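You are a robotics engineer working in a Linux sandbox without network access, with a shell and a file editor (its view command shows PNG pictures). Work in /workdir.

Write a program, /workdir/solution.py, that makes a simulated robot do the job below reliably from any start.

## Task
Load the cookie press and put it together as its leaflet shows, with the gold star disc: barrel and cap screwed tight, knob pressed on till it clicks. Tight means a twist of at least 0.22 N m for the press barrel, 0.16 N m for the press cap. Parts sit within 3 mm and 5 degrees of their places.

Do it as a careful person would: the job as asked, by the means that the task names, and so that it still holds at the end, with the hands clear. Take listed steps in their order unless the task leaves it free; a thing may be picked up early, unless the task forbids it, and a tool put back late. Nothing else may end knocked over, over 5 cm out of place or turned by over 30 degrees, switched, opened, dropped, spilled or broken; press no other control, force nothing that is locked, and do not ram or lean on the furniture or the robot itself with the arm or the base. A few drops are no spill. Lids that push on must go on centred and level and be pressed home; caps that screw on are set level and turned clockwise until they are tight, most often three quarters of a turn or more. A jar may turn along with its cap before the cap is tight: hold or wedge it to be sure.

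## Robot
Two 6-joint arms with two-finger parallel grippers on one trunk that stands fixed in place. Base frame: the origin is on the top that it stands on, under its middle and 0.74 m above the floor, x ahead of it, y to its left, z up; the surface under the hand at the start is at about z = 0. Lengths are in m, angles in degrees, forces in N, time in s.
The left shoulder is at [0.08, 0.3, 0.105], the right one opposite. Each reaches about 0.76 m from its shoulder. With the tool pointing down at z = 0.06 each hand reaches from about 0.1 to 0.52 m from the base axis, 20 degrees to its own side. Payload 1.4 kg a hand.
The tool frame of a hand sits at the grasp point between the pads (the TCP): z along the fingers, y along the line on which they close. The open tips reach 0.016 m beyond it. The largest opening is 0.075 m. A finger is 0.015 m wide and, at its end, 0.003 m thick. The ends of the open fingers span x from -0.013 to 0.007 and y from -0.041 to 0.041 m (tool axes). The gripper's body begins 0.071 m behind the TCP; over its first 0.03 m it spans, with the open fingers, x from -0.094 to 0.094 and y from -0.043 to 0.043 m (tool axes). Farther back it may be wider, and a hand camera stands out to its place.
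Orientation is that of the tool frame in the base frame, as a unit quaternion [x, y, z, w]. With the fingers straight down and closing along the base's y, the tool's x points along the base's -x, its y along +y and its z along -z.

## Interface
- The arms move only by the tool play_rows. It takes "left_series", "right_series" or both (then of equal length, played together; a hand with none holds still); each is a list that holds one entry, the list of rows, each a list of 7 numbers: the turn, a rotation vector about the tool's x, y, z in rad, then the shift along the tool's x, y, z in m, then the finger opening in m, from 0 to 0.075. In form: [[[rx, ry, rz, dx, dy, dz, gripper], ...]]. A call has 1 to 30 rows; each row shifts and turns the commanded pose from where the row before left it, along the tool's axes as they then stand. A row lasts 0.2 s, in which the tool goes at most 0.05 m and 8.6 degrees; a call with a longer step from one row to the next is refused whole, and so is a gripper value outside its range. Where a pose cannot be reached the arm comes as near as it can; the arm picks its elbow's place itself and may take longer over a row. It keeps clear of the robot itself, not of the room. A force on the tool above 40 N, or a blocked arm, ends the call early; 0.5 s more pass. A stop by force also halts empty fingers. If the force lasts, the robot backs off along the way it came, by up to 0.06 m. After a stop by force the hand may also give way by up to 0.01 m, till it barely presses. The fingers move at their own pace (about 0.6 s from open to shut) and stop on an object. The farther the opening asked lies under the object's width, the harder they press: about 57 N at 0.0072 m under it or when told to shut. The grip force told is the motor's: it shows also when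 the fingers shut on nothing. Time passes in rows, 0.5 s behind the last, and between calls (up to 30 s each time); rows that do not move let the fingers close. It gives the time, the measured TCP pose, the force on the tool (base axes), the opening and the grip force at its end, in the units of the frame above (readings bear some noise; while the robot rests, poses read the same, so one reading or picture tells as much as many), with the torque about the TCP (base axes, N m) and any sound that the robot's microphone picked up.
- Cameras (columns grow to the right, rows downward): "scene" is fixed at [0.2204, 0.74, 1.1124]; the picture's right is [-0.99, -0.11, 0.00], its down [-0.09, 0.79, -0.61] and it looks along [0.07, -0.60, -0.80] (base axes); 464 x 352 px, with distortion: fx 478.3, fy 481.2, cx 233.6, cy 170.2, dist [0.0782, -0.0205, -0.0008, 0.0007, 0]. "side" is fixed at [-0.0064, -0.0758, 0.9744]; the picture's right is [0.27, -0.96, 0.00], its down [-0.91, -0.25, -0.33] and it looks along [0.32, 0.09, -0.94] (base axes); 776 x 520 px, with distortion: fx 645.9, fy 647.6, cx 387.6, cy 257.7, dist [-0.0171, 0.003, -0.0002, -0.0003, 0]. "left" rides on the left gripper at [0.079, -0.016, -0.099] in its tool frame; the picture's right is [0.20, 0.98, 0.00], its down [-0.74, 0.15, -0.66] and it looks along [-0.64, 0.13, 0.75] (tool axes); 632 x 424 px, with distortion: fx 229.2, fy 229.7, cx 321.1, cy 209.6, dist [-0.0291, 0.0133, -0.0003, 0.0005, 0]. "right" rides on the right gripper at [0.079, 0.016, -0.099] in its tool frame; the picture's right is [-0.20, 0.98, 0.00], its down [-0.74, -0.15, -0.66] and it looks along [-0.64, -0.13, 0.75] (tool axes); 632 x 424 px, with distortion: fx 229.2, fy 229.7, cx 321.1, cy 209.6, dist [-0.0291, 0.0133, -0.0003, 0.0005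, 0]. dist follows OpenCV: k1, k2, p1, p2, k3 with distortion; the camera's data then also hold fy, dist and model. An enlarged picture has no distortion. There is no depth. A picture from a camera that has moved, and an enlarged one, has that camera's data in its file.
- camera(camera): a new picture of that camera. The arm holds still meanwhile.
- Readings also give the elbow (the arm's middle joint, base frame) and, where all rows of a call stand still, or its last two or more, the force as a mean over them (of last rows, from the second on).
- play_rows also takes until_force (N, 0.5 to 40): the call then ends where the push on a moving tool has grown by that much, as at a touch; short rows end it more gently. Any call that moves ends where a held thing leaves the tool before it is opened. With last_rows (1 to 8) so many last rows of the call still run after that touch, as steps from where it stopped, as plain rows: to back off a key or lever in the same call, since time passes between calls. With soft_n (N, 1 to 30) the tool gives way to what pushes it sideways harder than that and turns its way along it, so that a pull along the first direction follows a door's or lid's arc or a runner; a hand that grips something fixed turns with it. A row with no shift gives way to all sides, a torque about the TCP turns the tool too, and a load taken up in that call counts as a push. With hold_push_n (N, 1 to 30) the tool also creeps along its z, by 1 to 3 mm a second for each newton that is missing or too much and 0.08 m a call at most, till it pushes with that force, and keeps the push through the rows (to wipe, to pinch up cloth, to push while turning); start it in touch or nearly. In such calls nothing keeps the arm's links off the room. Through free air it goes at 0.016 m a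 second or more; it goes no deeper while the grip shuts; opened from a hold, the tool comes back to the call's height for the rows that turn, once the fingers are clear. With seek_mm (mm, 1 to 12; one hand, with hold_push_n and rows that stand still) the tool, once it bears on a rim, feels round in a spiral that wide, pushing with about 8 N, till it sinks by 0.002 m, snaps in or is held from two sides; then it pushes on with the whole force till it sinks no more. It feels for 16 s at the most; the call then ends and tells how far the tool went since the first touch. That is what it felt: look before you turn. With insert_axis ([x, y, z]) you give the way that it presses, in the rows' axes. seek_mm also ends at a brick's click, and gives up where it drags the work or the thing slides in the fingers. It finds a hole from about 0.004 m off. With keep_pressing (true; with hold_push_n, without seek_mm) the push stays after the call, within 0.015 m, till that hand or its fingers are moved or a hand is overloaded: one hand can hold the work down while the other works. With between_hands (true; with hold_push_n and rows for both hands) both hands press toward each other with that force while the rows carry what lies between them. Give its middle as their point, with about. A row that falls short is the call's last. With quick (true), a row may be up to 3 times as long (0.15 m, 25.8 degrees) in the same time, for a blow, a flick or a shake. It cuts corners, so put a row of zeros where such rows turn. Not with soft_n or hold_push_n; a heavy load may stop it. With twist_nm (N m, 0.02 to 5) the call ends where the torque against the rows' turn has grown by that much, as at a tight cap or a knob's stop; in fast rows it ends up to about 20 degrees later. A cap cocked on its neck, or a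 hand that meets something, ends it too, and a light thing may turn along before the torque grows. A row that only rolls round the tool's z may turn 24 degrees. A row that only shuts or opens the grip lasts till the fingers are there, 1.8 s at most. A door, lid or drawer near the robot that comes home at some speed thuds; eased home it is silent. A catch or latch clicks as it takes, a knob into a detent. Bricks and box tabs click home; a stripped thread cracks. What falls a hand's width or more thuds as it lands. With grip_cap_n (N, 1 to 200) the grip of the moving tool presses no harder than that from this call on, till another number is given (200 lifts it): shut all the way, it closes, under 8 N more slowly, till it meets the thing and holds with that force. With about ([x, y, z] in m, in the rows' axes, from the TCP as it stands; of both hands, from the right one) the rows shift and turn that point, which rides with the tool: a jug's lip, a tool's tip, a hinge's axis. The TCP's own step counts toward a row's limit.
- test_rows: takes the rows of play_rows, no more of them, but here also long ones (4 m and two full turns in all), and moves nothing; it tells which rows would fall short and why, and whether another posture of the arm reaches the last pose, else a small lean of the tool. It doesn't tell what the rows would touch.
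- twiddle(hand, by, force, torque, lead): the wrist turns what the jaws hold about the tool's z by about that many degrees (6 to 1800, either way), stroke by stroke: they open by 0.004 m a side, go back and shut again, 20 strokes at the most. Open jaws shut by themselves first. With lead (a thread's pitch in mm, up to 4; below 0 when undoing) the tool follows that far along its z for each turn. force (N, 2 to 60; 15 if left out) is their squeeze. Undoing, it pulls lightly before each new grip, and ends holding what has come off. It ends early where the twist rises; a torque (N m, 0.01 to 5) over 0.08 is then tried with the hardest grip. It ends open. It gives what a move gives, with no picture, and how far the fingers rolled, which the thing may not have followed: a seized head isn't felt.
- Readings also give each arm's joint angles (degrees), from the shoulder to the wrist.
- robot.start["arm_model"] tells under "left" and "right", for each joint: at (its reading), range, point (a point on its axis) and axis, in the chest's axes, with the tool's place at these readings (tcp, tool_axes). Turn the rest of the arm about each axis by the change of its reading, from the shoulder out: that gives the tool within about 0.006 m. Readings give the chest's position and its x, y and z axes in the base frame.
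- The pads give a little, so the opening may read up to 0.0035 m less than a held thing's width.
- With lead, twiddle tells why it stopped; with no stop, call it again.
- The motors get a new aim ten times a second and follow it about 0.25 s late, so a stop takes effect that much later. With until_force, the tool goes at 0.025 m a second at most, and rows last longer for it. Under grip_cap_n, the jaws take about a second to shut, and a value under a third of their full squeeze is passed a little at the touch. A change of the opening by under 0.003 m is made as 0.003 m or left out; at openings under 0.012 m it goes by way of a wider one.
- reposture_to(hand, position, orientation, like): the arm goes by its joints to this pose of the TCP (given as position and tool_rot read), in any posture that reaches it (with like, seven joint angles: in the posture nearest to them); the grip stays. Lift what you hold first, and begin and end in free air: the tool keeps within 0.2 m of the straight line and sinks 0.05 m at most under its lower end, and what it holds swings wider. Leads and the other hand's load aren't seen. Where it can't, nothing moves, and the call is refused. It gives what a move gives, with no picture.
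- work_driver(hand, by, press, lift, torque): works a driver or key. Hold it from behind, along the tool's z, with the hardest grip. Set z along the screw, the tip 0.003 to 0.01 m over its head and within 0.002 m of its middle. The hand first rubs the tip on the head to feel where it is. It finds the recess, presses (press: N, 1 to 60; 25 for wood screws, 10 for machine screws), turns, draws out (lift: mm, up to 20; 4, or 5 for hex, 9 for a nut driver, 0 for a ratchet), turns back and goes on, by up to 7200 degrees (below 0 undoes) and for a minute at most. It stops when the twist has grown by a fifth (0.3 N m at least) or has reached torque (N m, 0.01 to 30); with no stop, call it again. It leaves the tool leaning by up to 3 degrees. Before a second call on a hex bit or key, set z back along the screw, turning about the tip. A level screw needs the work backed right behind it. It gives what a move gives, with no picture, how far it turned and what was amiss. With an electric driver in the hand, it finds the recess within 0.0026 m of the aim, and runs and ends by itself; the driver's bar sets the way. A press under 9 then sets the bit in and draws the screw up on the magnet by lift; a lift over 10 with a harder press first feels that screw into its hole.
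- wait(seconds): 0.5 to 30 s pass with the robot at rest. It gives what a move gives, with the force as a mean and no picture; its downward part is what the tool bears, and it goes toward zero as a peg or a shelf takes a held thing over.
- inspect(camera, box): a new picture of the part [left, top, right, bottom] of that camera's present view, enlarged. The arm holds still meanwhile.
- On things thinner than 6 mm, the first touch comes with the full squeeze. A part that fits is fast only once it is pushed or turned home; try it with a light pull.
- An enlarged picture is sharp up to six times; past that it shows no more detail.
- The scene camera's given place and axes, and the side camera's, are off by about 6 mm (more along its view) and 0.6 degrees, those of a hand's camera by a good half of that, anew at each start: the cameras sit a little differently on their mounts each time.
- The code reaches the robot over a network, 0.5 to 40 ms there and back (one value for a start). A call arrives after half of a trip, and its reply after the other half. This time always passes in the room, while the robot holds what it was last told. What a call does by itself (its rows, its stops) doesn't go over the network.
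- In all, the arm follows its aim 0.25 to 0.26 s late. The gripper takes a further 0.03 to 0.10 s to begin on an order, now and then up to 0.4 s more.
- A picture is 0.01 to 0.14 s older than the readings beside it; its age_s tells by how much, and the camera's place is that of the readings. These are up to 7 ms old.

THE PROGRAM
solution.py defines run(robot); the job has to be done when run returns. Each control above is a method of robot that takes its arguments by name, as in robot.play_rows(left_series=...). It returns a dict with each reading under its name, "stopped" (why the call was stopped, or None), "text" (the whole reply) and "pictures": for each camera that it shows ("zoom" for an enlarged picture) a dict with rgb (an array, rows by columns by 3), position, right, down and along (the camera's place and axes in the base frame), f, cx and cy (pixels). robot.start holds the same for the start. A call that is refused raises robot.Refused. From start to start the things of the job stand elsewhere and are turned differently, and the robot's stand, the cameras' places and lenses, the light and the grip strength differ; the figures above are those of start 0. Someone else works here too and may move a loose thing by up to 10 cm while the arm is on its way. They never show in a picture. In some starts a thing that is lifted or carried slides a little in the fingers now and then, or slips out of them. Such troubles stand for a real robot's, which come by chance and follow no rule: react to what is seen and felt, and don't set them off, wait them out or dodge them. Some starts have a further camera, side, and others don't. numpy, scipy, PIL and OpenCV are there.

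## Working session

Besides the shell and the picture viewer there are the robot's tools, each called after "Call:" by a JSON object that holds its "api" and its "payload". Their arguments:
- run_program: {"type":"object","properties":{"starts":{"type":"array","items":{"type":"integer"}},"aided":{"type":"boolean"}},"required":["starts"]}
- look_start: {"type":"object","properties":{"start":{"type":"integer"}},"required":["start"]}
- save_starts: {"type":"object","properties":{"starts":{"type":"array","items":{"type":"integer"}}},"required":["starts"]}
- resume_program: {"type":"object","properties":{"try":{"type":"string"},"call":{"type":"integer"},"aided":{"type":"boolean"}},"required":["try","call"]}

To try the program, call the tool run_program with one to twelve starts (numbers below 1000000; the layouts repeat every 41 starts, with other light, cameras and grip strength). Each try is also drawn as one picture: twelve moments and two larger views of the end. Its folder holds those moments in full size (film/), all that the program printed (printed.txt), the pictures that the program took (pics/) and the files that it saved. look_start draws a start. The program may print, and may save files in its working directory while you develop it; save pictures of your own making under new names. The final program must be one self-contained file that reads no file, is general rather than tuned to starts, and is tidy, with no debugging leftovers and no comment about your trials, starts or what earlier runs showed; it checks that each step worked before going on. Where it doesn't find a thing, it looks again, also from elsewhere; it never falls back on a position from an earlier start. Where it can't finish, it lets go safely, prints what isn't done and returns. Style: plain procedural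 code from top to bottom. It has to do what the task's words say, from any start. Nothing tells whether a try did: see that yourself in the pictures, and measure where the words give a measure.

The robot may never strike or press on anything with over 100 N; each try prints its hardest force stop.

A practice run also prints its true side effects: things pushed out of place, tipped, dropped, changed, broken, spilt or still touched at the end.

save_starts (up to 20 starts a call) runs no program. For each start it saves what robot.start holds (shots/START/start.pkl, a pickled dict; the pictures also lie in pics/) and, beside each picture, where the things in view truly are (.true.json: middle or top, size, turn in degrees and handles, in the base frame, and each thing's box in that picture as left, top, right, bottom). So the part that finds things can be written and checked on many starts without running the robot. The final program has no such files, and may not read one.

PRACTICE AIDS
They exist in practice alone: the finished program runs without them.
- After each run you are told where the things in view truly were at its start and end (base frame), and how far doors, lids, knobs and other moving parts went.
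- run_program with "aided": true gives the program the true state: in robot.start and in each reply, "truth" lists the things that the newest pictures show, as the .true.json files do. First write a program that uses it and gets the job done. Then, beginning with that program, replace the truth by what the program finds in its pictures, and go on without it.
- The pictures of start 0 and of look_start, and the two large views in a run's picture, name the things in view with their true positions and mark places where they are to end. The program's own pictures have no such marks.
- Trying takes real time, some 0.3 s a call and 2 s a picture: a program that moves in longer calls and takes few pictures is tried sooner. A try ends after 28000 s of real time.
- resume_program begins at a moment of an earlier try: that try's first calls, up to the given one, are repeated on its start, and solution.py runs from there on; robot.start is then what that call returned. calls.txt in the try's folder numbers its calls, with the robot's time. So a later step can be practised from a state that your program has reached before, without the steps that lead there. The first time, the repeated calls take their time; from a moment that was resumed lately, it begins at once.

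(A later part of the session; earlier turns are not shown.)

```bash
cd /workdir; sed -n 1000,1480p final.py
```

```text
PARKED = (-30, -5, 92, 83, 0, 0)
VIEWS = [(41, -17, 106, 79, -11, 42), (52, 11, 69, 81, -10, 69), (45, 6, 92, 56, -35, 100),
         (61, -9, 112, 83, 44, -79), (35, -20, 116, 79, 45, -96), (7, -7, 110, 83, 40, -99)]
BLOCKED = 2.5  # a joint that trails its command by more than this has met something
JOINT_WEIGHTS = np.array([1.0, 1.0, 0.8, 0.5, 0.5, 0.3])


def other_hand(hand):
    return HANDS[1 - HANDS.index(hand)]


def posture(hand, joints):
    return np.array(joints, float) * (1 if hand == "right" else np.array([-1, 1, 1, 1, -1, -1]))


def joint_distance(one, other):
    return norm((one - other) * JOINT_WEIGHTS, axis=-1)


def find_path(hand, goal):
    """Postures that lead to the goal clear of everything, or None."""
    start, gap = arms[hand]["joints"], arms[hand]["gap"]
    start_room, goal_room = clearance(hand, np.array([start, goal]), gap) - 1.5
    random = job["random"]
    nodes = start + random.uniform(-0.1, 1.1, (400, 1)).clip(0, 1) * (goal - start)
    nodes += random.normal(size=(400, 6)) * random.uniform(0.2, 1.5, (400, 1)) * [15, 15, 18, 22, 22, 25]
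    nodes = nodes[joint_room(nodes) > 3]
    nodes = np.vstack([start, goal, nodes[clearance(hand, nodes, gap) > 18][:90]])
    lengths = joint_distance(nodes[:, None], nodes) + 5
    checked = set()
    for _ in range(300):
        before = dijkstra(lengths, indices=1, return_predecessors=True)[1]
        if before[0] < 0:
            break
        route = [0]
        while route[-1] != 1:
            route.append(before[route[-1]])
        for one, other in set(zip(route, route[1:])) - checked:
            line = np.linspace(nodes[one], nodes[other], int(lengths[one, other] / 1.2))
            needed = np.minimum(start_room + joint_distance(line, start), goal_room + joint_distance(line, goal))
            if np.any(clearance(hand, line, gap) < np.minimum(needed, 14)):
                lengths[one, other] = lengths[other, one] = 0
                break
            checked.add((one, other))
        else:
            return list(nodes[route[1:]])
    return None


def miss(hand, goal):
    """By how many mm and degrees the tool reads off this posture."""
    move = inv(links(hand, arms[hand]["joints"])[3]) @ links(hand, goal)[3]
    return norm(origin(move)), norm(turn_of(move))


def settle(hand, goal, tolerance):
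    """The joints stick short of their command, so lead it a little beyond what is missing."""
    for _ in range(6):
        distance, angle = miss(hand, goal)
        if distance < tolerance and angle < max(tolerance, 1) or strain(hand) > BLOCKED:
            break
        drive(hand, [arms[hand]["command"] + 0.7 * (goal - arms[hand]["joints"])], 10)


def travel(hand, goal):
    """Go to a posture by a free way, with the other arm at its post."""
    other = other_hand(hand)
    if job["busy"] == other:
        travel(other, arms[other]["post"])
    job["busy"] = hand
    for _ in range(4):
        path = find_path(hand, goal)
        if path:
            stopped = drive(hand, path, 20 if arms[hand]["held"] else 30)
            if stopped and stopped != "out of reach":
                raise Trouble(f"the {hand} arm was stopped on its way: {stopped}")
            if strain(hand) < BLOCKED:
                zero_strain(hand)
            settle(hand, goal, 3)
            if miss(hand, goal)[0] < 8:
                return
            relax(hand)
    raise Trouble(f"the {hand} arm finds no way")


def straight_path(hand, goal):
    """Postures that take the tool in a straight line to this true pose."""
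    start = tool_pose(hand)
    move = inv(start) @ goal
    shares = np.linspace(0, 1, int(max(norm(origin(move)) / 10, norm(turn_of(move)) / 6)) + 2)[1:]
    path = joints_for(hand, start @ shift(shares[:, None] * origin(move)) @ spin(turn_of(move), shares))
    if joint_room(path).min() < -1:
        raise Trouble(f"the {hand} arm can't reach that far")
    return path


def slide(hand, goal, tolerance=1.5, step=12):
    """Move the tool straight to a true pose."""
    path = straight_path(hand, goal)
    stopped = drive(hand, path, step)
    if not stopped:
        settle(hand, path[-1], tolerance)
    if (stopped or strain(hand) > BLOCKED) and miss(hand, path[-1])[0] > tolerance + 2:
        relax(hand)
        raise Trouble(f"the {hand} hand did not get there: {stopped or 'it met something'}")


def survey():
    """Look over the table with both hands' cameras."""
    for hand in HANDS:
        slide(hand, shift([-25, 0, 20]) @ tool_pose(hand) @ spin(Y, -10), 5)
        drive(hand, [posture(hand, PARKED)], 30)
    overviews = []
    for hand in HANDS:
        calibrate_mount(hand)
        for view in VIEWS:
            travel(hand, posture(hand, view))
            survey_view(hand, overviews)
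    find_board(overviews, ("cap", "collar"))
    find_board(overviews, ("gold disc", "silver disc", "black disc"))


def begin(robot):
    job.update(robot=robot, random=np.random.default_rng(1), leaflet=None, boards=[], sightings=[], busy=None,
               stack={"foot": 0.0}, failures=0, misses=0, doubts=0, clicked=False, free=HANDS)
    places.clear()
    for hand in HANDS:
        arms[hand] = {"error": USUAL_ERROR, "mount": MOUNT[hand], "opening": 75.0, "held": None,
                      "wood": [], "post": posture(hand, PARKED)}
    take_readings(robot.start)
    for hand in HANDS:
        arms[hand]["command"] = arms[hand]["joints"]


# ---------------------------------------------------------------- picking up and putting down

# For each part: the heights at which it may be gripped, its width there, and the squeeze in N.
GRIPS = {
    "gold disc": ((8.5, 10), 45.6, 20),
    "barrel": ((92, 80, 68), 47.3, 60),
    "brown dough": ((22, 20, 15), 39, 20),
    "cream dough": ((22, 20, 15), 39, 20),
    "pink dough": ((22, 20, 15), 39, 20),
    "plunger": ((58, 48, 32), 11, 30),
    "cap": ((12, 14, 4), 56.9, 60),
    "collar": ((12, 14), 26, 20),
    "knob": ((20, 22, 24, 17), 38, 50),
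}
SOFT = ("brown dough", "cream dough", "pink dough")
EITHER_WAY_UP = (*SOFT, "gold disc", "collar")
PAD = 8.0          # from the tool's origin to the middle of the pads
NARROWER = 8.0     # in a tight place the fingers open this much less
STAND_OFF = 45.0   # how far back the hand stands to look before and after it grips
HALF_WAY = 24.0    # where it stops for a last look
ROLLS = np.arange(0.0, 360.0, 10.0)
# With a positive lean the camera sees past the held part's side, down to where it is to go.
FITTING_LEANS = np.array([10, 17, 24, 31, 38, 45])
ALL_LEANS = np.r_[-66, -59, -52, -45, -38, -30, -20, -10, 0, FITTING_LEANS, 52, 60, 68]
SIDEWAYS_LEANS = np.outer([-1, 1], [75, 90, 105, 120, 128, 134, 139, 144, 150]).ravel()


def opening_for(name):
    return min(75.0, GRIPS[name][1] + 18)


def grasp_poses(height, leans, cant=0):
    """The tool in a part's frame, with the pads at this height and leaning about their line."""
    return shift(height * Z) @ spin(X, cant) @ spin(Y, 180.0 - leans) @ shift(-PAD * Z)


def posture_costs(hand, stages, gap, overlap=0):
    """What it costs to pass through these tool poses, listed stage by stage; infinite if it can't."""
    joints = joints_for(hand, np.array(stages))
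    slack = np.minimum(joint_room(joints), np.nan_to_num(joints[..., 2]) - 30).min(axis=0)
    costs = np.full(slack.shape, np.inf)
    usable = slack > 4
    if usable.any():
        joints = joints[:, usable]
        room = room_around(hand, joints, gap).min(axis=0)
        awkward = ((joints[0] - [0, 20, 90, 55, 0, 0]) / [120, 70, 90, 110, 70, 130]) ** 2
        costs[usable] = np.where(room.min(axis=-1) > -overlap, np.exp(-room / 6).sum(axis=-1) / 2
                                 + 8 / slack[usable] + awkward.sum(axis=-1), np.inf)
    return costs


def plan_grasp(name, goal_stages, goal_costs, leans, overlap=0):
    """The best hand, pose and grasp for taking a part to one of these goals, or None.
    In a tight place the hand may use up some of its spare room, and take the knob at a slant."""
    poses = [above_table(name, places[name])]
    if name in EITHER_WAY_UP:
        poses.append(poses[0] @ shift(LENGTH[name] * Z) @ spin(X, 180))
        poses = [pose for pose in poses if axis_of(pose)[2] > -0.5]
    poses = np.concatenate([pose @ spin(Z, ROLLS) for pose in poses])
    cants = (0, -14, 14) if overlap and name == "knob" else (0,)
    best, plan = np.inf, None
    for hand, (rank, height), cant in product(job["free"], enumerate(GRIPS[name][0]), cants):
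        grasps = grasp_poses(height, leans, cant)
        tools = poses @ grasps[:, None]
        stages = [tools, tools @ shift(-HALF_WAY * Z), tools @ shift(-STAND_OFF * Z), shift(STAND_OFF * Z) @ tools]
        picks = posture_costs(hand, stages, opening_for(name) - NARROWER * (overlap > 0), overlap)
        picks += 6 * tools[..., 2, 1] ** 2 + job["failures"] * job["random"].uniform(0, 1.5, picks.shape)
        possible = np.isfinite(picks).any(axis=1)
        if possible.any():
            grasps, picks = grasps[possible], picks[possible]
            stages = [goals @ grasps[:, None] for goals in goal_stages]
            puts = posture_costs(hand, [*stages, stages[0] @ shift(-STAND_OFF * Z)], opening_for(name))
            puts += goal_costs + 6 * stages[0][..., 2, 1] ** 2
            costs = picks.min(axis=1) + puts.min(axis=1) + rank
            costs += ((leans[possible].clip(-70, 70) - 22) / 40) ** 2
            k = costs.argmin()
            if costs[k] < best:
                best, plan = costs[k], (hand, poses[picks[k].argmin()], grasps[k])
    return plan


def nearest_like(pose, reference):
    """The same pose of a round part, rolled about its axis to be as near the reference as can be."""
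    return shift(origin(pose)) @ swing(axis_of(reference), axis_of(pose)) @ shift(-origin(reference)) @ reference


def search(name):
    """Find a part again: from where the busy hand is, then from the views over the table."""
    last = origin(places.get(name, tool_pose(job["busy"]))) * [1, 1, 0]
    views = [(hand, posture(hand, view)) for hand in job["free"] for view in VIEWS]
    eyes = [true_links(hand, joints)[3] @ MOUNT[hand] @ spin(X, 20) for hand, joints in views]
    order = np.argsort([angle_between(axis_of(eye), last - origin(eye)) + norm(last - origin(eye)) / 8
                        for eye in eyes])
    best, best_rating = None, 0.0
    for hand, joints in [(job["busy"], None)] + [views[k] for k in order]:
        if joints is not None:
            if clearance(hand, joints, arms[hand]["gap"]) < 15:
                continue
            travel(hand, joints)
        for pose, rating in detect(without_leaflet(overview(hand)), name):
            if rating > best_rating and is_resting(name, pose) and not is_taken(name, pose):
                best, best_rating = pose, rating
        if best_rating > 0.62:
            break
    if best is None:
        job["misses"] += 1  # the next search is less particular
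        raise Trouble(f"the {name} is nowhere to be seen")
    job["misses"] = 0
    places[name] = above_table(name, best)


def fits_gap(hand, name):
    return abs(arms[hand]["gap"] + 1.5 - GRIPS[name][1]) < 4.5


def least_rating(name):
    """What a close look at a part must rate at: less for the clear barrel, and less after doubts."""
    return (0.44 if name == "barrel" else 0.48) - 0.03 * min(job["doubts"], 3)


def look_at_held(hand, spread):
    """Measure how the part sits in the fingers; it is trouble if it no longer does.
    The fingers shut all the way when a hard part is lost, but not when dough is."""
    name, grasp = arms[hand]["held"]
    tool, fits = tool_pose(hand), []
    if not fits_gap(hand, name):
        raise Trouble(f"the {name} is not in the fingers")
    picture = close_up(hand, origin(tool @ grasp, LENGTH[name] / 2), np.hypot(RADIUS[name], LENGTH[name] / 2) + 10)
    if name in SOFT:
        squashed = np.diag([1, GRIPS[name][1] / (arms[hand]["gap"] + 0.7), 1, 1])
        picture["eye"] = tool @ squashed @ inv(tool) @ picture["eye"]
    for distance, angle in (spread, (5, 12), (8, 25)):
        fits.append(fit_shape(picture, alone(name), tool @ grasp, (distance, angle)))
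        pose, rating = max(fits, key=lambda fit: fit[1])
        if rating > least_rating(name) + 0.03:
            break
    if name in SOFT and rating < 0.5:
        raise Trouble(f"the {name} is not in the fingers")
    if rating > 0.36:
        arms[hand]["held"] = name, nearest_like(inv(tool) @ pose, grasp)
    return held_pose(hand)


def held_pose(hand):
    return tool_pose(hand) @ arms[hand]["held"][1]


def squeeze(hand, name):
    """Shut the fingers on a part. They can overshoot far enough to dent dough, so on that they close
    by a short last step, and only till it just bears on them."""
    width, force = GRIPS[name][1:]
    if name not in SOFT:
        set_fingers(hand, 0, force)
        return
    for squash in (2.3, 2.4, 3.1):
        set_fingers(hand, width - squash + 3.6)
        set_fingers(hand, width - squash, force)
        if job["reply"][hand + "_grasp_force"] > 0.4:
            break


def grip(hand, name):
    squeeze(hand, name)
    if not fits_gap(hand, name):
        raise Trouble(f"the fingers have not closed on the {name}")
    arms[hand]["held"] = name, inv(tool_pose(hand)) @ places.pop(name)


def approach(hand, tool, opening):
    """Stand off from a tool pose with this opening, which is set before or after as room allows."""
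    goal = joints_for(hand, tool @ shift(-STAND_OFF * Z))
    is_roomier_here = clearance(hand, arms[hand]["joints"], opening) > clearance(hand, goal, arms[hand]["gap"])
    if is_roomier_here:
        set_fingers(hand, opening)
    travel(hand, goal)
    if not is_roomier_here:
        set_fingers(hand, opening)


def take(name, hand, pose, grasp):
    """Grip a part as planned; False if it is no longer where the plan had it."""
    is_tight = clearance(hand, joints_for(hand, pose @ grasp), opening_for(name)) < -0.2
    approach(hand, pose @ grasp, opening_for(name) - NARROWER * is_tight)
    for spread, distance in (((4, 6), HALF_WAY), ((2, 3), 0)):
        seen, rating = look_closely(hand, alone(name), pose, spread)
        if rating < least_rating(name):
            job["doubts"] += 1
            draw_back(hand, 25)
            search(name)
            return False
        places[name] = seen = nearest_like(seen, pose)
        if norm(origin(seen) - origin(pose)) > 12 or angle_between(axis_of(seen), axis_of(pose)) > 12:
            return False
        pose = seen
        slide(hand, pose @ grasp @ shift(-distance * Z), 1.0 + distance / HALF_WAY, 6)
    grip(hand, name)
    return True


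def lift(hand):
    slide(hand, shift(STAND_OFF * Z) @ tool_pose(hand), 5)
    look_at_held(hand, (2, 5))


def draw_back(hand, distance=STAND_OFF):
    """Move the hand back along its fingers, by this much or as far as the arm reaches."""
    goals = tool_pose(hand) @ shift(-np.linspace(distance, 0, 6)[:, None] * Z)
    slide(hand, goals[np.argmax(joint_room(joints_for(hand, goals)) > -1)], 5)
    zero_strain(hand)


def release(hand):
    name = arms[hand]["held"][0]
    width, force = GRIPS[name][1:]
    relax(hand)
    places[name], arms[hand]["held"] = held_pose(hand), None
    set_fingers(hand, width + 3, force)
    set_fingers(hand, opening_for(name))
    if name in SOFT and arms[hand]["gap"] < width + 4:  # the tips have caught inside the barrel
        squeeze(hand, name)
        slide(hand, shift(6 * Z) @ tool_pose(hand), 2)
        set_fingers(hand, opening_for(name))


def lower(hand, start, depth, make_up=0):
    """Go gently straight down from a pose, by this much or till it bears; how far it got.
    Friction holds the hand back a little, which so many further steps of 1 mm may make up for."""
    depths = np.linspace(0, depth, int(depth / 2) + 2)[1:]
    legs = np.split(depths, range(3, len(depths), 3)) + [np.array([depth + 1 + k]) for k in range(make_up)]
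    lead = 0.6 * (arms[hand]["command"] - arms[hand]["joints"])  # the share that isn't friction
    for leg in legs:
        stopped = drive(hand, joints_for(hand, shift(-leg[:, None] * Z) @ start) + lead, 3)
        if stopped:
            raise Trouble(f"the {hand} hand was stopped on its way down: {stopped}")
        reached = origin(start)[2] - origin(tool_pose(hand))[2]
        if leg[-1] - reached > 6 or reached > depth - 0.7:
            break
    return reached


def free_spots(name, near):
    """For each hand, a few places on the bare table with room about them; what it costs to use them."""
    spots = np.array([(x, y, 5.0) for x in range(160, 480, 20) for y in range(-420, 440, 20)])
    room = room_at(spots) - RADIUS[name]
    way = norm((spots - near)[:, :2], axis=1)
    costs = 6 * np.exp(-room / 25) + way / 300 + 3 * (way < 60) + job["random"].uniform(0, 0.3, len(spots))
    costs += 6 * np.exp(-(norm(spots - origin(places["foot"]), axis=1) / 110) ** 2)
    costs[(room < 12) | (spots[:, 0] < 260) & (abs(abs(spots[:, 1]) - 300) < 120)] = np.inf
    reach = {hand: ((norm(spots - base_of(hand), axis=1) - 320) / 120) ** 2 for hand in HANDS}
    if name == "knob":  # the right hand fits it, while the left arm is at the press
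        costs += np.maximum(spots[:, 1] - origin(places["foot"])[1], 0) / 50
        reach["left"] = np.maximum(reach["left"], reach["right"])
    chosen = {}
    for count, hand in enumerate(job["free"], 1):
        own = costs + reach[hand]
        for k in np.argsort(own):
            if len(chosen) < 5 * count and all(norm(spots[k] - spots[other]) > 60 for other in chosen):
                chosen[k] = own[k]
    return spots[list(chosen)] * [1, 1, 0], np.array(list(chosen.values()))


def table_goals(name, pose, upright):
    """Poses for a part on free spots, upright or lying so that it can be stood up next; their costs."""
    spots, costs = free_spots(name, origin(pose))
    tilts = (0,) if upright else (-92, 92)
    if name == "knob":  # it rights itself from a slant, and can lie on its stem or on its rim
        tilts = (0, -18, 18) if upright else (-64, 64, -101, 101)
    turns = np.concatenate([spin(Z, ROLLS[::2 if tilt else 1]) @ spin(Y, tilt) for tilt in tilts])
    turns = turns @ shift(-LENGTH[name] / 2 * Z)
    goals = shift(spots)[:, None] @ shift(-lowest_point(name, turns)[:, None] * Z) @ turns
    costs = costs[:, None] - 10 * axis_of(turns)[:, 2]
    if not upright:
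        grasps = spin(Z, [0, 180]) @ grasp_poses(GRIPS[name][0][0], np.array([-59, 59]))[:, None]
        tools = goals @ grasps.reshape(-1, 1, 1, 4, 4)
        costs = costs + np.min([posture_costs(hand, [tools, tools @ shift(-STAND_OFF * Z)], opening_for(name))
                                for hand in job["free"]], axis=(0, 1)).clip(0, 20)
    return goals.reshape(-1, 4, 4), costs.ravel()


def carry(hand, stages, costs):
    """Bring the held part to the first stage of the best of these goals; the index of that goal."""
    name, grasp = arms[hand]["held"]
    tools = [poses @ inv(grasp) for poses in stages]
    arms[hand]["held"] = None
    costs = costs + posture_costs(hand, [*tools, tools[1] @ shift(-STAND_OFF * Z)], opening_for(name), 4)
    arms[hand]["held"] = name, grasp
    best = np.argmin(costs + 6 * tools[1][:, 2, 1] ** 2)
    if np.isinf(costs[best]):
        raise Trouble(f"the {hand} hand has no way to set the {name} down")
    travel(hand, joints_for(hand, tools[0][best]))
    return best


def put_down(hand):
    """Set the held part down on a free spot of the table, and see where it has come to rest."""
    name = arms[hand]["held"][0]
    goals, costs = map(np.concatenate, zip(*(table_goals(name, held_pose(hand), upright) for upright in (True, False))))
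    goal = goals[carry(hand, [shift(STAND_OFF * Z) @ goals, shift(2 * Z) @ goals], costs)]
    look_at_held(hand, (2, 4))
    start = shift(6 * Z) @ goal @ inv(arms[hand]["held"][1])
    slide(hand, start, 2, 8)
    lower(hand, start, 12)
    release(hand)
    draw_back(hand)
    places[name], rating = look_closely(hand, alone(name), places[name], (4, 10))
    if rating < least_rating(name) + 0.05:
        search(name)


def plan_move(name):
    """A grasp that takes a part to a free spot: upright or, where none can do that, on its side."""
    for overlap in (0, 1, 4, 8, 12):
        for upright, leans in ((True, ALL_LEANS), (False, SIDEWAYS_LEANS)):
            goals, costs = table_goals(name, places[name], upright)
            plan = plan_grasp(name, [shift(2 * Z) @ goals, shift(STAND_OFF * Z) @ goals], costs, leans, overlap)
            if plan:
                return plan
    raise Trouble(f"no hand can take the {name}")


def stand_up(name):
    hand, pose, grasp = plan_move(name)
    if take(name, hand, pose, grasp):
        lift(hand)
        put_down(hand)


# ---------------------------------------------------------------- building the press

LIFT = 19.0  # the plunger is held this far off the dough while the knob is pressed on
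FOOT, MOUTH, CAP, COLLAR, ROD = ("foot", 0), ("mouth", 117), ("cap", 119), ("collar", 135), ("rod", 148)
# The leaflet's steps: the height of each part's seat, the height at which it first meets the
# press, and the pieces of the press that it is aimed by.
STEPS = {
    "gold disc": (20, 34, (FOOT,)),
    "barrel": (24, 34, (FOOT,)),
    "brown dough": (24, 129, (MOUTH,)),
    "cream dough": (48, 129, (MOUTH,)),
    "pink dough": (72, 129, (MOUTH,)),
    "plunger": (96, 129, (MOUTH,)),
    "cap": (119, 179, (MOUTH, ROD)),
    "collar": (135, 179, (CAP, ROD)),
    "knob": (168, 179 + LIFT, (CAP, COLLAR, ("rod", 148 + LIFT))),
}
DROPPED_IN = ("gold disc", *SOFT)        # the fingers can't follow these into the bore
TWISTS = {"barrel": 0.22, "cap": 0.16}   # N m
THREAD = 6.0                             # a screwed part first rests this far above its seat
```

```bash
cd /workdir; sed -n 1480,2013p final.py
```

```text
THREAD = 6.0                             # a screwed part first rests this far above its seat
# A part comes down this far beyond the place that the camera sees it over.
DRIFTS = {**dict.fromkeys(SOFT, 1.7), "plunger": -1.1, "cap": 0.9, "collar": -1.0, "knob": 0.9}
TIP_CORNERS = np.array([(-7, 0, 16), (7, 0, 16)])


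def set_press(pose):
    for name, height in job["stack"].items():
        places[name] = shift(origin(pose) + height * Z)


def picture_of_press(hand, shape, spread):
    low, high, radius = extent(shape)
    size = np.hypot(radius, (high - low) / 2) + 2 * spread + 4
    picture = close_up(hand, origin(places["foot"], (low + high) / 2), size)
    if picture is None:
        raise Trouble("the press is out of view")
    if arms[hand]["held"]:
        rings = [(r * cos(turn), r * sin(turn), z)
                 for r, z, edge in SECTIONS[arms[hand]["held"][0]] for turn in range(0, 360, 20)]
        cover(picture, apply(held_pose(hand), np.array(rings)))
    return picture


def fit_rod(picture, shape, press):
    """The press's pose as its rod has it, which may stand a little aside or, if held up, too low."""
    press, is_held_up = facing(press, picture["eye"])[0], shape[-1] != ROD
    offsets = np.array([(0, y, z) for y in np.arange(-4, 4.1, 0.25)
                        for z in np.arange(-7 if is_held_up else -1, 1.1, 0.5)])
    poses = press @ shift(offsets)
    ratings = rate_poses(picture, shape, poses, max(picture["focal"] / 300, 1.2), 1.0, shape[-1:])
    best = poses[np.argmax(ratings - ((offsets / [1, 25, 40]) ** 2).sum(axis=1))]
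    return polish(picture, shape[-1:], best, best, (0.5, 0.2), (2, 1.2))[0]


def look_at_press(hand, shape, spread, least=0.38):
    """Measure the pose of the press from some pieces of it; a rod among them has the last word."""
    picture, high = picture_of_press(hand, shape, spread), extent(shape)[1]
    body = tuple(piece for piece in shape if piece[0] != "rod")
    press, rating = fit_shape(picture, body, places["foot"], (spread, 0.7))
    if rating < least:
        raise Trouble("the press is not where it was")
    set_press(shift(origin(press, high) - high * Z))
    return press if body == shape else fit_rod(picture, shape, press)


def aim(hand, name, level, tolerance, spread, beyond=0.0):
    """Bring the held part over the axis of the press, or so far beyond it as the camera sees it."""
    shape = STEPS[name][2]
    top = extent(shape)[1]
    for _ in range(6):
        held = look_at_held(hand, (1, 1.5))
        press = look_at_press(hand, shape, spread, 0.3 if name == "barrel" else 0.38)
        axis = unit(axis_of(press) + Z)
        away = unit((origin(held) - origin(eye_pose(hand))) * [1, 1, 0])
        target = origin(press, top) + (level - top) * axis + beyond * away
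        error, tilt = target - origin(held), angle_between(axis_of(held), axis)
        goal = shift(target) @ swing(axis_of(held), axis) @ shift(-origin(held)) @ tool_pose(hand)
        if norm(error[:2]) < tolerance and abs(error[2]) < 2 * tolerance and tilt < tolerance:
            break
        slide(hand, goal, 0.8 * tolerance)
        spread = 1.5
    return goal


def stages_for(name):
    """The poses that a part passes through over the press, for each way round that it may be."""
    seat, mouth = STEPS[name][:2]
    lowest = mouth + 3 if name in DROPPED_IN else seat + (LIFT if name == "knob" else 2)
    goals = shift(origin(places["foot"], lowest)) @ spin(Z, ROLLS)
    turned = [goals @ spin(Z, -80)] if name in TWISTS else []
    return [shift((mouth + 22 - lowest) * Z) @ goals, goals, *turned]


def plan_fitting(name):
    """A grasp with which a part can go straight onto the press, or None."""
    if name not in places:
        search(name)
    upward = axis_of(places[name])[2]
    if (abs(upward) if name in EITHER_WAY_UP else upward) < 0.75:
        return None
    hovers, goals, *turned = stages_for(name)
    return plan_grasp(name, [goals, hovers, *turned], 0, FITTING_LEANS)


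def take_for_fitting(name):
    """Grip a part so that it can be fitted, standing it up first if need be; the hand."""
    for _ in range(7):
        plan = plan_fitting(name)
        if plan is None:
            stand_up(name)
        elif take(name, *plan):
            return plan[0]
    raise Trouble(f"the {name} could not be picked up")


def finger_reach(hand):
    """The height, on the held part's axis, of the lowest corner of the fingers."""
    return apply(inv(arms[hand]["held"][1]), TIP_CORNERS)[:, 2].min()


def feel_for_pin(hand, level):
    """Rub the knob round on the pin's top, ever harder sideways; whether the tool sinks to this level."""
    joints, point = arms[hand]["joints"], origin(held_pose(hand))
    for first in range(0, 1440, 180):
        turns = first + np.arange(0, 180, 30)
        forces = [(1 + turn / 500) * np.array([cos(turn), sin(turn), 0]) - 3.5 * Z for turn in turns]
        stopped = drive(hand, [pushing(hand, joints, point, force) for force in forces], 6)
        aside = norm((origin(held_pose(hand)) - point)[:2])
        if stopped or job["clicked"] or origin(tool_pose(hand))[2] < level or aside > 8:
            break
    relax(hand)
    return origin(tool_pose(hand))[2] < level + 1 and norm((origin(held_pose(hand)) - point)[:2]) < 7.5


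def comes_off(hand, height):
    """Lift the held part by this much; if something holds it back, return to where it was."""
    joints = arms[hand]["joints"]
    if attempt(slide, hand, shift(height * Z) @ tool_pose(hand), 4):
        return True
    drive(hand, [joints], 5)
    return False


def set_on(name):
    """Fetch a part and lower it into or onto the press; the hand, which still holds it."""
    seat, mouth, shape = STEPS[name]
    hand = take_for_fitting(name)
    lift(hand)
    carry(hand, stages_for(name)[:2], 0)
    aim(hand, name, mouth + 14, 2.0, 4)
    for beyond in np.array([0.0, 0.0, -1.3, 1.3, -2.6, 2.6]) - DRIFTS.get(name, 0):
        level = mouth + 3 + max(-finger_reach(hand), 0)
        start = aim(hand, name, level, 1.2 if name in DROPPED_IN else 0.9, 1.5, beyond)
        if name in DROPPED_IN:
            way = level - mouth - (3.5 if name in SOFT else 1.5) + finger_reach(hand)
            is_in = lower(hand, start, way, make_up=4) > way - 3
        else:
            way = level - seat - THREAD * (name in TWISTS) - LIFT * (name == "knob")
            is_in = lower(hand, start, way + 4) > way - 5
        if name in SOFT and norm((origin(tool_pose(hand)) - origin(start))[:2]) > 1.9:
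            is_in = False  # dough that rubs on the mouth turns in the fingers, and would jam
        if name == "barrel":
            held = look_at_held(hand, (1, 1.5))
            is_in = origin(inv(look_at_press(hand, shape, 1.0, 0)) @ held)[2] < mouth - 2
        if name == "knob":
            is_in = is_in or job["clicked"] or feel_for_pin(hand, origin(start)[2] - way + 5) or job["clicked"]
        if is_in:
            return hand
        slide(hand, shift((origin(start) - origin(tool_pose(hand)) + 3) * Z) @ tool_pose(hand), 3)
    raise Trouble(f"the {name} won't go in")


def shows_hole(picture, press):
    """Whether the dark hole in the foot shows, which the disc would cover."""
    ring = apply(press, np.array([(13 * cos(turn), 13 * sin(turn), 24) for turn in range(0, 360, 10)]))
    reddish, bluish, level = np.median(arms[picture["hand"]]["wood"], axis=0)
    red = np.median(pixel_values(colour_logs(picture)[0], project(picture, ring), 0))
    return red < level + reddish - 0.7


def height_over_seat(hand, name):
    """How far a part stands above its seat on the press; infinite if it isn't seen there."""
    part = ((name, STEPS[name][0]),)
    rest = tuple(piece for piece in job["stack"].items() if piece[0] != name)
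    picture = picture_of_press(hand, rest + part, 2)
    press = fit_shape(picture, rest + part, places["foot"], (3, 0.7))[0]
    highest = 5 if name == "gold disc" else 8  # any higher, the foot's rim would pass for the disc's
    offsets = np.array([(0, y, z) for y in np.arange(-2, 2.1, 0.5) for z in np.arange(-8, highest + 0.1, 0.5)])
    poses, width = press @ shift(offsets), max(picture["focal"] / 300, 1.2)
    below, above = (rate_poses(picture, rest + part, poses, width, 1.5, pieces) for pieces in (rest, part))
    if above.max() < 0.45 or name == "gold disc" and (above.max() < 0.6 or shows_hole(picture, press)):
        return np.inf
    return (offsets[above.argmax()] - offsets[below.argmax()])[2]


def is_seated(hand, name):
    """Whether a part that has left the fingers is in its place; else note if it lies askew on top."""
    seat, mouth = STEPS[name][:2]
    places.pop(name, None)
    if -4.5 < height_over_seat(hand, name) < 4.5 + THREAD * (name in TWISTS):
        return True
    top = min(mouth, 179)
    guesses = places["foot"] @ shift(np.linspace(max(seat + 8, top - 40), top, 5)[:, None] * Z)
    picture = close_up(hand, origin(guesses[2], LENGTH[name] / 2), LENGTH[name] / 2 + 55)
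    if picture:
        pose, rating = fit_shape(picture, alone(name), guesses, (6, 15))
        shows = rating > 0.6 and has_paint(picture, name, pose) > 0.25
        if name != "gold disc":
            if shows and origin(pose)[2] > seat + 6:
                places[name] = pose
        elif abs(axis_of(pose)[2]) > cos(17):
            return shows  # a slight slant in the bore is pressed flat by the barrel
        elif rating > 0.55:  # at a steeper one it mirrors the room, so its paint tells nothing
            places[name] = pose
    return False


def nudge(hand, name):
    """With shut fingers, stroke a part that lies aslant in the mouth: dough tips upright toward its
    high side, and the disc slides off the rim toward its low side."""
    pose = places.pop(name)
    axis = axis_of(pose) * np.sign(axis_of(pose)[2])
    uphill = unit(Z - axis[2] * axis)
    touch = origin(pose, LENGTH[name] / 2) + (LENGTH[name] * axis + RADIUS[name] * uphill) / 2
    stroke = unit(uphill * [1, 1, 0]) * (9 if name in SOFT else -9)
    set_fingers(hand, 0, 20)
    tool = tool_pose(hand)
    tips = apply(tool, TIP_CORNERS)
    start = shift(touch + 8 * Z - tips[tips[:, 2].argmin()]) @ tool
    slide(hand, shift(6 * Z) @ start, 2, 8)
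    slide(hand, start, 1, 8)
    lower(hand, start, 12)
    drive(hand, [joints_for(hand, shift(stroke - 13 * Z) @ start)], 2)
    relax(hand)
    slide(hand, shift(6 * Z) @ start, 3)
    slide(hand, tool, 3)
    set_fingers(hand, opening_for(name))


def gets_seated(hand, name):
    """Whether a part that has left the fingers is in its place, if need be after a few nudges."""
    for nudges in range(5):
        if is_seated(hand, name):
            return True
        if nudges == 4 or name not in places or name not in DROPPED_IN:
            return False
        nudge(hand, name)


def add_to_press(name):
    job["stack"][name] = STEPS[name][0]
    set_press(places["foot"])


def fit_loose(name):
    """Set a part in. If it isn't seen in its seat, it may have ended up elsewhere."""
    hand = set_on(name)
    release(hand)
    draw_back(hand)
    if not gets_seated(hand, name) and (name in places or attempt(search, name)):
        raise Trouble(f"the {name} is not in its seat")
    add_to_press(name)


# ---------------------------------------------------------------- screwing

def arc(hand, tool, centre, way, push):
    """Commands that carry the tool round an upright axis, pushing down, as far as there is room."""
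    turns = spin(Z, way * np.arange(0.0, 131, 5))
    path = joints_for(hand, shift(centre) @ turns @ shift(-centre) @ tool)
    least = np.clip(joint_room(path[0]) - 0.5, -1, 3)
    path = path[np.cumprod(joint_room(path) > least) > 0]
    if len(path) == 0:
        raise Trouble(f"the {hand} arm has no room to turn")
    body = len(UPPER_BALLS) + len(FORE_BALLS) + len(WRIST_BALLS) + len(PALM_BALLS) + 1
    room = room_around(hand, path, 75)[:, :body].min(axis=1)
    commands = np.array([pushing(hand, joints, centre, -push * Z) for joints in path])
    usable = (joint_room(commands) > least) & (room > min(room[0] - 1, 0))
    return commands[:max(np.cumprod(usable).sum(), 1)]


def turn_stroke(hand, push, enough):
    """Turn the held part clockwise till the arm's reach ends, the twist is enough or the foot
    starts to wander; the twist reached. The push keeps the foot from turning along."""
    centre = origin(tool_pose(hand), PAD)
    path = arc(hand, tool_pose(hand), centre, -1, push)
    twists = [0.0]
    while len(path):
        count = 4 if twists[-1] < 0.12 else 2
        stopped = drive(hand, path[:count], 6)
        if stopped == "out of reach":
            break
        if stopped:
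            raise Trouble(f"the turn was stopped: {stopped}")
        path, pads = path[count:], origin(tool_pose(hand), PAD)
        twists.append((job["reply"][hand + "_wrist_torque"][2] - load_at(hand, pads)[5] - 0.05) / 2)
        if min(twists[-2:]) > enough or twists[-1] > enough + 0.15 or norm((pads - centre)[:2]) > 9:
            break
    return max(min(twists[-2:]), twists[-1] - 0.15)


def regrip(hand, name, grasp):
    """Swing the open hand back round a part on the press and grip it anew."""
    top = origin(places[name], LENGTH[name])
    upright = nearest_like(shift(top - LENGTH[name] * Z), tool_pose(hand) @ inv(grasp))
    back = arc(hand, upright @ grasp, top, 1, 0)
    drive(hand, back[:max(len(back) - 1, 1)], 10)
    zero_strain(hand)
    pose, rating = look_closely(hand, alone(name), upright, (2, 2))
    if rating < least_rating(name) - 0.04:
        raise Trouble(f"the {name} is not where it was let go")
    bottom = origin(pose, LENGTH[name]) - LENGTH[name] * Z
    set_press(shift([*bottom[:2], origin(places["foot"])[2]]))
    places[name] = nearest_like(shift(bottom), tool_pose(hand) @ inv(grasp))
    slide(hand, places[name] @ grasp, 1)
    grip(hand, name)
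    relax(hand)


def fit_screwed(name):
    """Set a part on, unless it is on already, and turn it stroke by stroke till it is tight."""
    hand = take_for_fitting(name) if name in job["stack"] else set_on(name)
    job["stack"][name] = STEPS[name][0]
    grasp, push, enough = inv(arms[hand]["held"][1]), 18, TWISTS[name] + 0.14
    for stroke in range(14):
        twist = turn_stroke(hand, push, enough)
        release(hand)
        set_fingers(hand, 75)
        if twist > TWISTS[name] + 0.04 or stroke > 5:
            set_press(shift([*origin(places[name], LENGTH[name])[:2], origin(places["foot"])[2]]))
            if height_over_seat(hand, name) < 2.6:
                if twist > enough or push >= 26 and twist > TWISTS[name] + 0.04:
                    draw_back(hand)
                    return
                push = min(push + 4, 30)
        regrip(hand, name, grasp)
    raise Trouble(f"the {name} does not get tight")


# ---------------------------------------------------------------- the knob

PINCH_HEIGHT, PIN_HEIGHT, KNOB_HEIGHT = 158.5, 178.0, 188.0 + LIFT
PIN_LEANS = (24, 31, 38, 45, 52)


def approaches(hand, height, leans, rises):
    """Poses, in the frame of the press, for taking hold of its axis at this height; their costs."""
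    grasps = (spin(Z, ROLLS) @ grasp_poses(height, np.array(leans))[:, None]).reshape(-1, 4, 4)
    tools = places["foot"] @ grasps
    stages = [shift(rise * Z) @ tools @ shift(-back * Z) for rise in rises for back in (0, STAND_OFF)]
    return grasps, posture_costs(hand, stages, 36) + job["failures"] * job["random"].uniform(0, 0.3, len(tools))


def cheapest(grasps, costs):
    if np.isinf(costs.min()):
        raise Trouble("there is no way to get at the press")
    return grasps[costs.argmin()]


def plan_pinch():
    """The left hand's hold on the rod that leaves the right hand the most room for pin and knob."""
    pinches, costs = approaches("left", PINCH_HEIGHT, (82, 90), (0,))
    for k in np.flatnonzero(np.isfinite(costs)):
        arms["left"]["post"] = joints_for("left", places["foot"] @ pinches[k])
        costs[k] += approaches("right", PIN_HEIGHT, PIN_LEANS, (0, LIFT))[1].min()
        costs[k] += 2 * approaches("right", KNOB_HEIGHT, (31, 38), (0, 33))[1].min()
    arms["left"]["post"] = posture("left", PARKED)
    return cheapest(pinches, costs)


def close_in(hand, grasp, shape, width, force):
    """Bring the fingers to a pose in the frame of the press, looking on the way, and shut them."""
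    for distance in (HALF_WAY, 0):
        look_at_press(hand, shape, 3)
        slide(hand, places["foot"] @ grasp @ shift(-distance * Z), 1.0, 6)
    set_fingers(hand, 0, force)
    if not -4 < arms[hand]["gap"] - width < 4:
        raise Trouble(f"the plunger is not in the {hand} hand's fingers")


def hold_plunger_up(pinch):
    """The right hand lifts the plunger by its pin, and the left pinches the rod above the collar."""
    pin = cheapest(*approaches("right", PIN_HEIGHT, PIN_LEANS, (0, LIFT)))
    arms["left"]["post"] = joints_for("left", places["foot"] @ pinch @ shift(-STAND_OFF * Z))
    travel("left", arms["left"]["post"])
    approach("right", places["foot"] @ pin, 30)
    close_in("right", pin, (CAP, COLLAR, ROD), 7.5, 30)
    slide("right", shift(LIFT * Z) @ tool_pose("right"), 1.0, 5)
    close_in("left", pinch, (CAP,), 10.8, 200)
    relax("left")
    arms["left"]["post"], job["free"] = arms["left"]["joints"], ("right",)
    job["stack"]["plunger"] += LIFT
    set_press(places["foot"])
    relax("right")
    set_fingers("right", 30)
    draw_back("right")


def let_go_of_rod():
    relax("left")
    set_fingers("left", 36)
    arms["left"]["post"], job["free"] = posture("left", PARKED), HANDS
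    job["stack"]["plunger"] = STEPS["plunger"][0]
    draw_back("left")


def press_home(hand):
    """Push the held knob down, harder and harder, till it is heard to click.
    Without that sound it is lifted off again, unless it turns out to be fast."""
    joints, point = arms[hand]["joints"], origin(held_pose(hand))
    for force in range(4, 40, 3):
        if job["clicked"] or drive(hand, [pushing(hand, joints, point, -force * Z)], 3):
            break
    relax(hand)
    if not job["clicked"] and comes_off(hand, 24):
        raise Trouble("the knob did not click")


def fit_knob(name):
    """Pressing the knob on would crush the dough, so the left hand takes the push off the plunger."""
    for _ in range(6):
        set_fingers("left", 36)
        pinch = plan_pinch()
        if name not in places:
            search(name)
        arms["left"]["post"], job["free"] = joints_for("left", places["foot"] @ pinch), ("right",)
        is_ready = origin(places[name])[2] < 100 and plan_fitting(name) is not None
        if is_ready:
            break
        arms["left"]["post"], job["free"] = posture("left", PARKED), HANDS
        stand_up(name)
    else:
        raise Trouble("the right hand can't get at the knob")
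    hold_plunger_up(pinch)
    press_home(set_on(name))
    job["stack"][name] = STEPS[name][0]
    let_go_of_rod()
    lower("right", tool_pose("right"), LIFT)
    release("right")
    draw_back("right")
    if not abs(height_over_seat("right", name)) < 3.5:
        print("the knob clicked, but is not seen at its height")


# ---------------------------------------------------------------- the job

def get_clear(hand, name):
    """Open the fingers and draw back or, with the part still in them, lift it off the press."""
    relax(hand)
    if name == "knob" and job["clicked"]:
        add_to_press(name)
    if arms[hand]["held"] and name not in job["stack"] and attempt(look_at_held, hand, (3, 8)):
        seat, mouth = STEPS[name][:2]
        bottom = origin(inv(places["foot"]) @ held_pose(hand))
        if name in TWISTS and norm(bottom[:2]) < 5 and bottom[2] < seat + THREAD + 2:
            add_to_press(name)  # its thread has caught, and it would take the press along
        elif not is_at_press(hand) or bottom[2] > mouth + 15 or comes_off(hand, mouth + 22 - bottom[2]):
            return
    arms[hand]["held"] = None
    set_fingers(hand, max(opening_for(name), arms[hand]["opening"]))
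    if clearance(hand, arms[hand]["joints"], arms[hand]["gap"]) < 20:
        draw_back(hand)


def is_at_press(hand):
    return norm((origin(tool_pose(hand)) - origin(places["foot"]))[:2]) < 80


def check_press(hand):
    """Make sure of where the press stands, and search for it if it has been moved."""
    shape = (CAP,) if "cap" in job["stack"] else (MOUTH,) if "barrel" in job["stack"] else (FOOT,)
    if attempt(look_at_press, hand, shape, 5):
        return True
    search("foot")
    set_press(places["foot"])
    return False


def visit_press(hand):
    for _ in range(2):
        view = cheapest(*approaches(hand, extent(tuple(job["stack"].items()))[1] + 10, (17, 24, 31, 38), (0,)))
        travel(hand, joints_for(hand, places["foot"] @ view @ shift(-STAND_OFF * Z)))
        if check_press(hand):
            return
    raise Trouble("the press is lost from sight")


def recover(name):
    """After trouble, get back to empty hands and see what has become of the press and the part."""
    hand = job["busy"]
    was_at_press = is_at_press(hand)
    attempt(get_clear, hand, name)
    if job["free"] != HANDS:
        attempt(let_go_of_rod)
    if arms[hand]["held"]:
        put_down(hand)
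    if was_at_press:
        visit_press(hand)
        if name not in places and gets_seated(hand, name):
            add_to_press(name)
            if name == "knob":  # it sits on the pin, but has not clicked
                del job["stack"][name]


def fit(name):
    """Do one step of the leaflet, trying again after trouble; whether it is done."""
    step = fit_knob if name == "knob" else fit_screwed if name in TWISTS else fit_loose
    job.update(misses=0, doubts=0, clicked=False)
    for job["failures"] in range(6):
        if not any(arms[hand]["held"] for hand in HANDS) and attempt(step, name):
            return True
        attempt(recover, name)
        if name in job["stack"] and name not in TWISTS:
            return True
    return False


def let_go(hand):
    """Lower what the hand holds till it bears on something, and open the fingers."""
    relax(hand)
    lower(hand, tool_pose(hand), max(lowest_point(arms[hand]["held"][0], held_pose(hand)), 0) + 4)
    release(hand)
    draw_back(hand)


def park(hand):
    if arms[hand]["held"]:
        attempt(let_go, hand)
    job["busy"], arms[hand]["post"] = hand, posture(hand, PARKED)
    travel(hand, arms[hand]["post"])


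def find_everything():
    """Survey the table, and search for what that has missed, so that the arms keep clear of it."""
    survey()
    for name in ("foot", *STEPS):
        job["misses"] = 1
        if name not in places:
            attempt(search, name)
    if "foot" not in places:
        search("foot")
    set_press(places["foot"])


def run(robot):
    begin(robot)
    to_do = list(STEPS)
    if attempt(find_everything):
        while to_do and fit(to_do[0]):
            to_do.pop(0)
    for hand in sorted(HANDS, key=lambda hand: hand != job["busy"]):
        attempt(park, hand)
    print("not done: " + ", ".join(to_do) if to_do else "the cookie press is loaded and put together")
```

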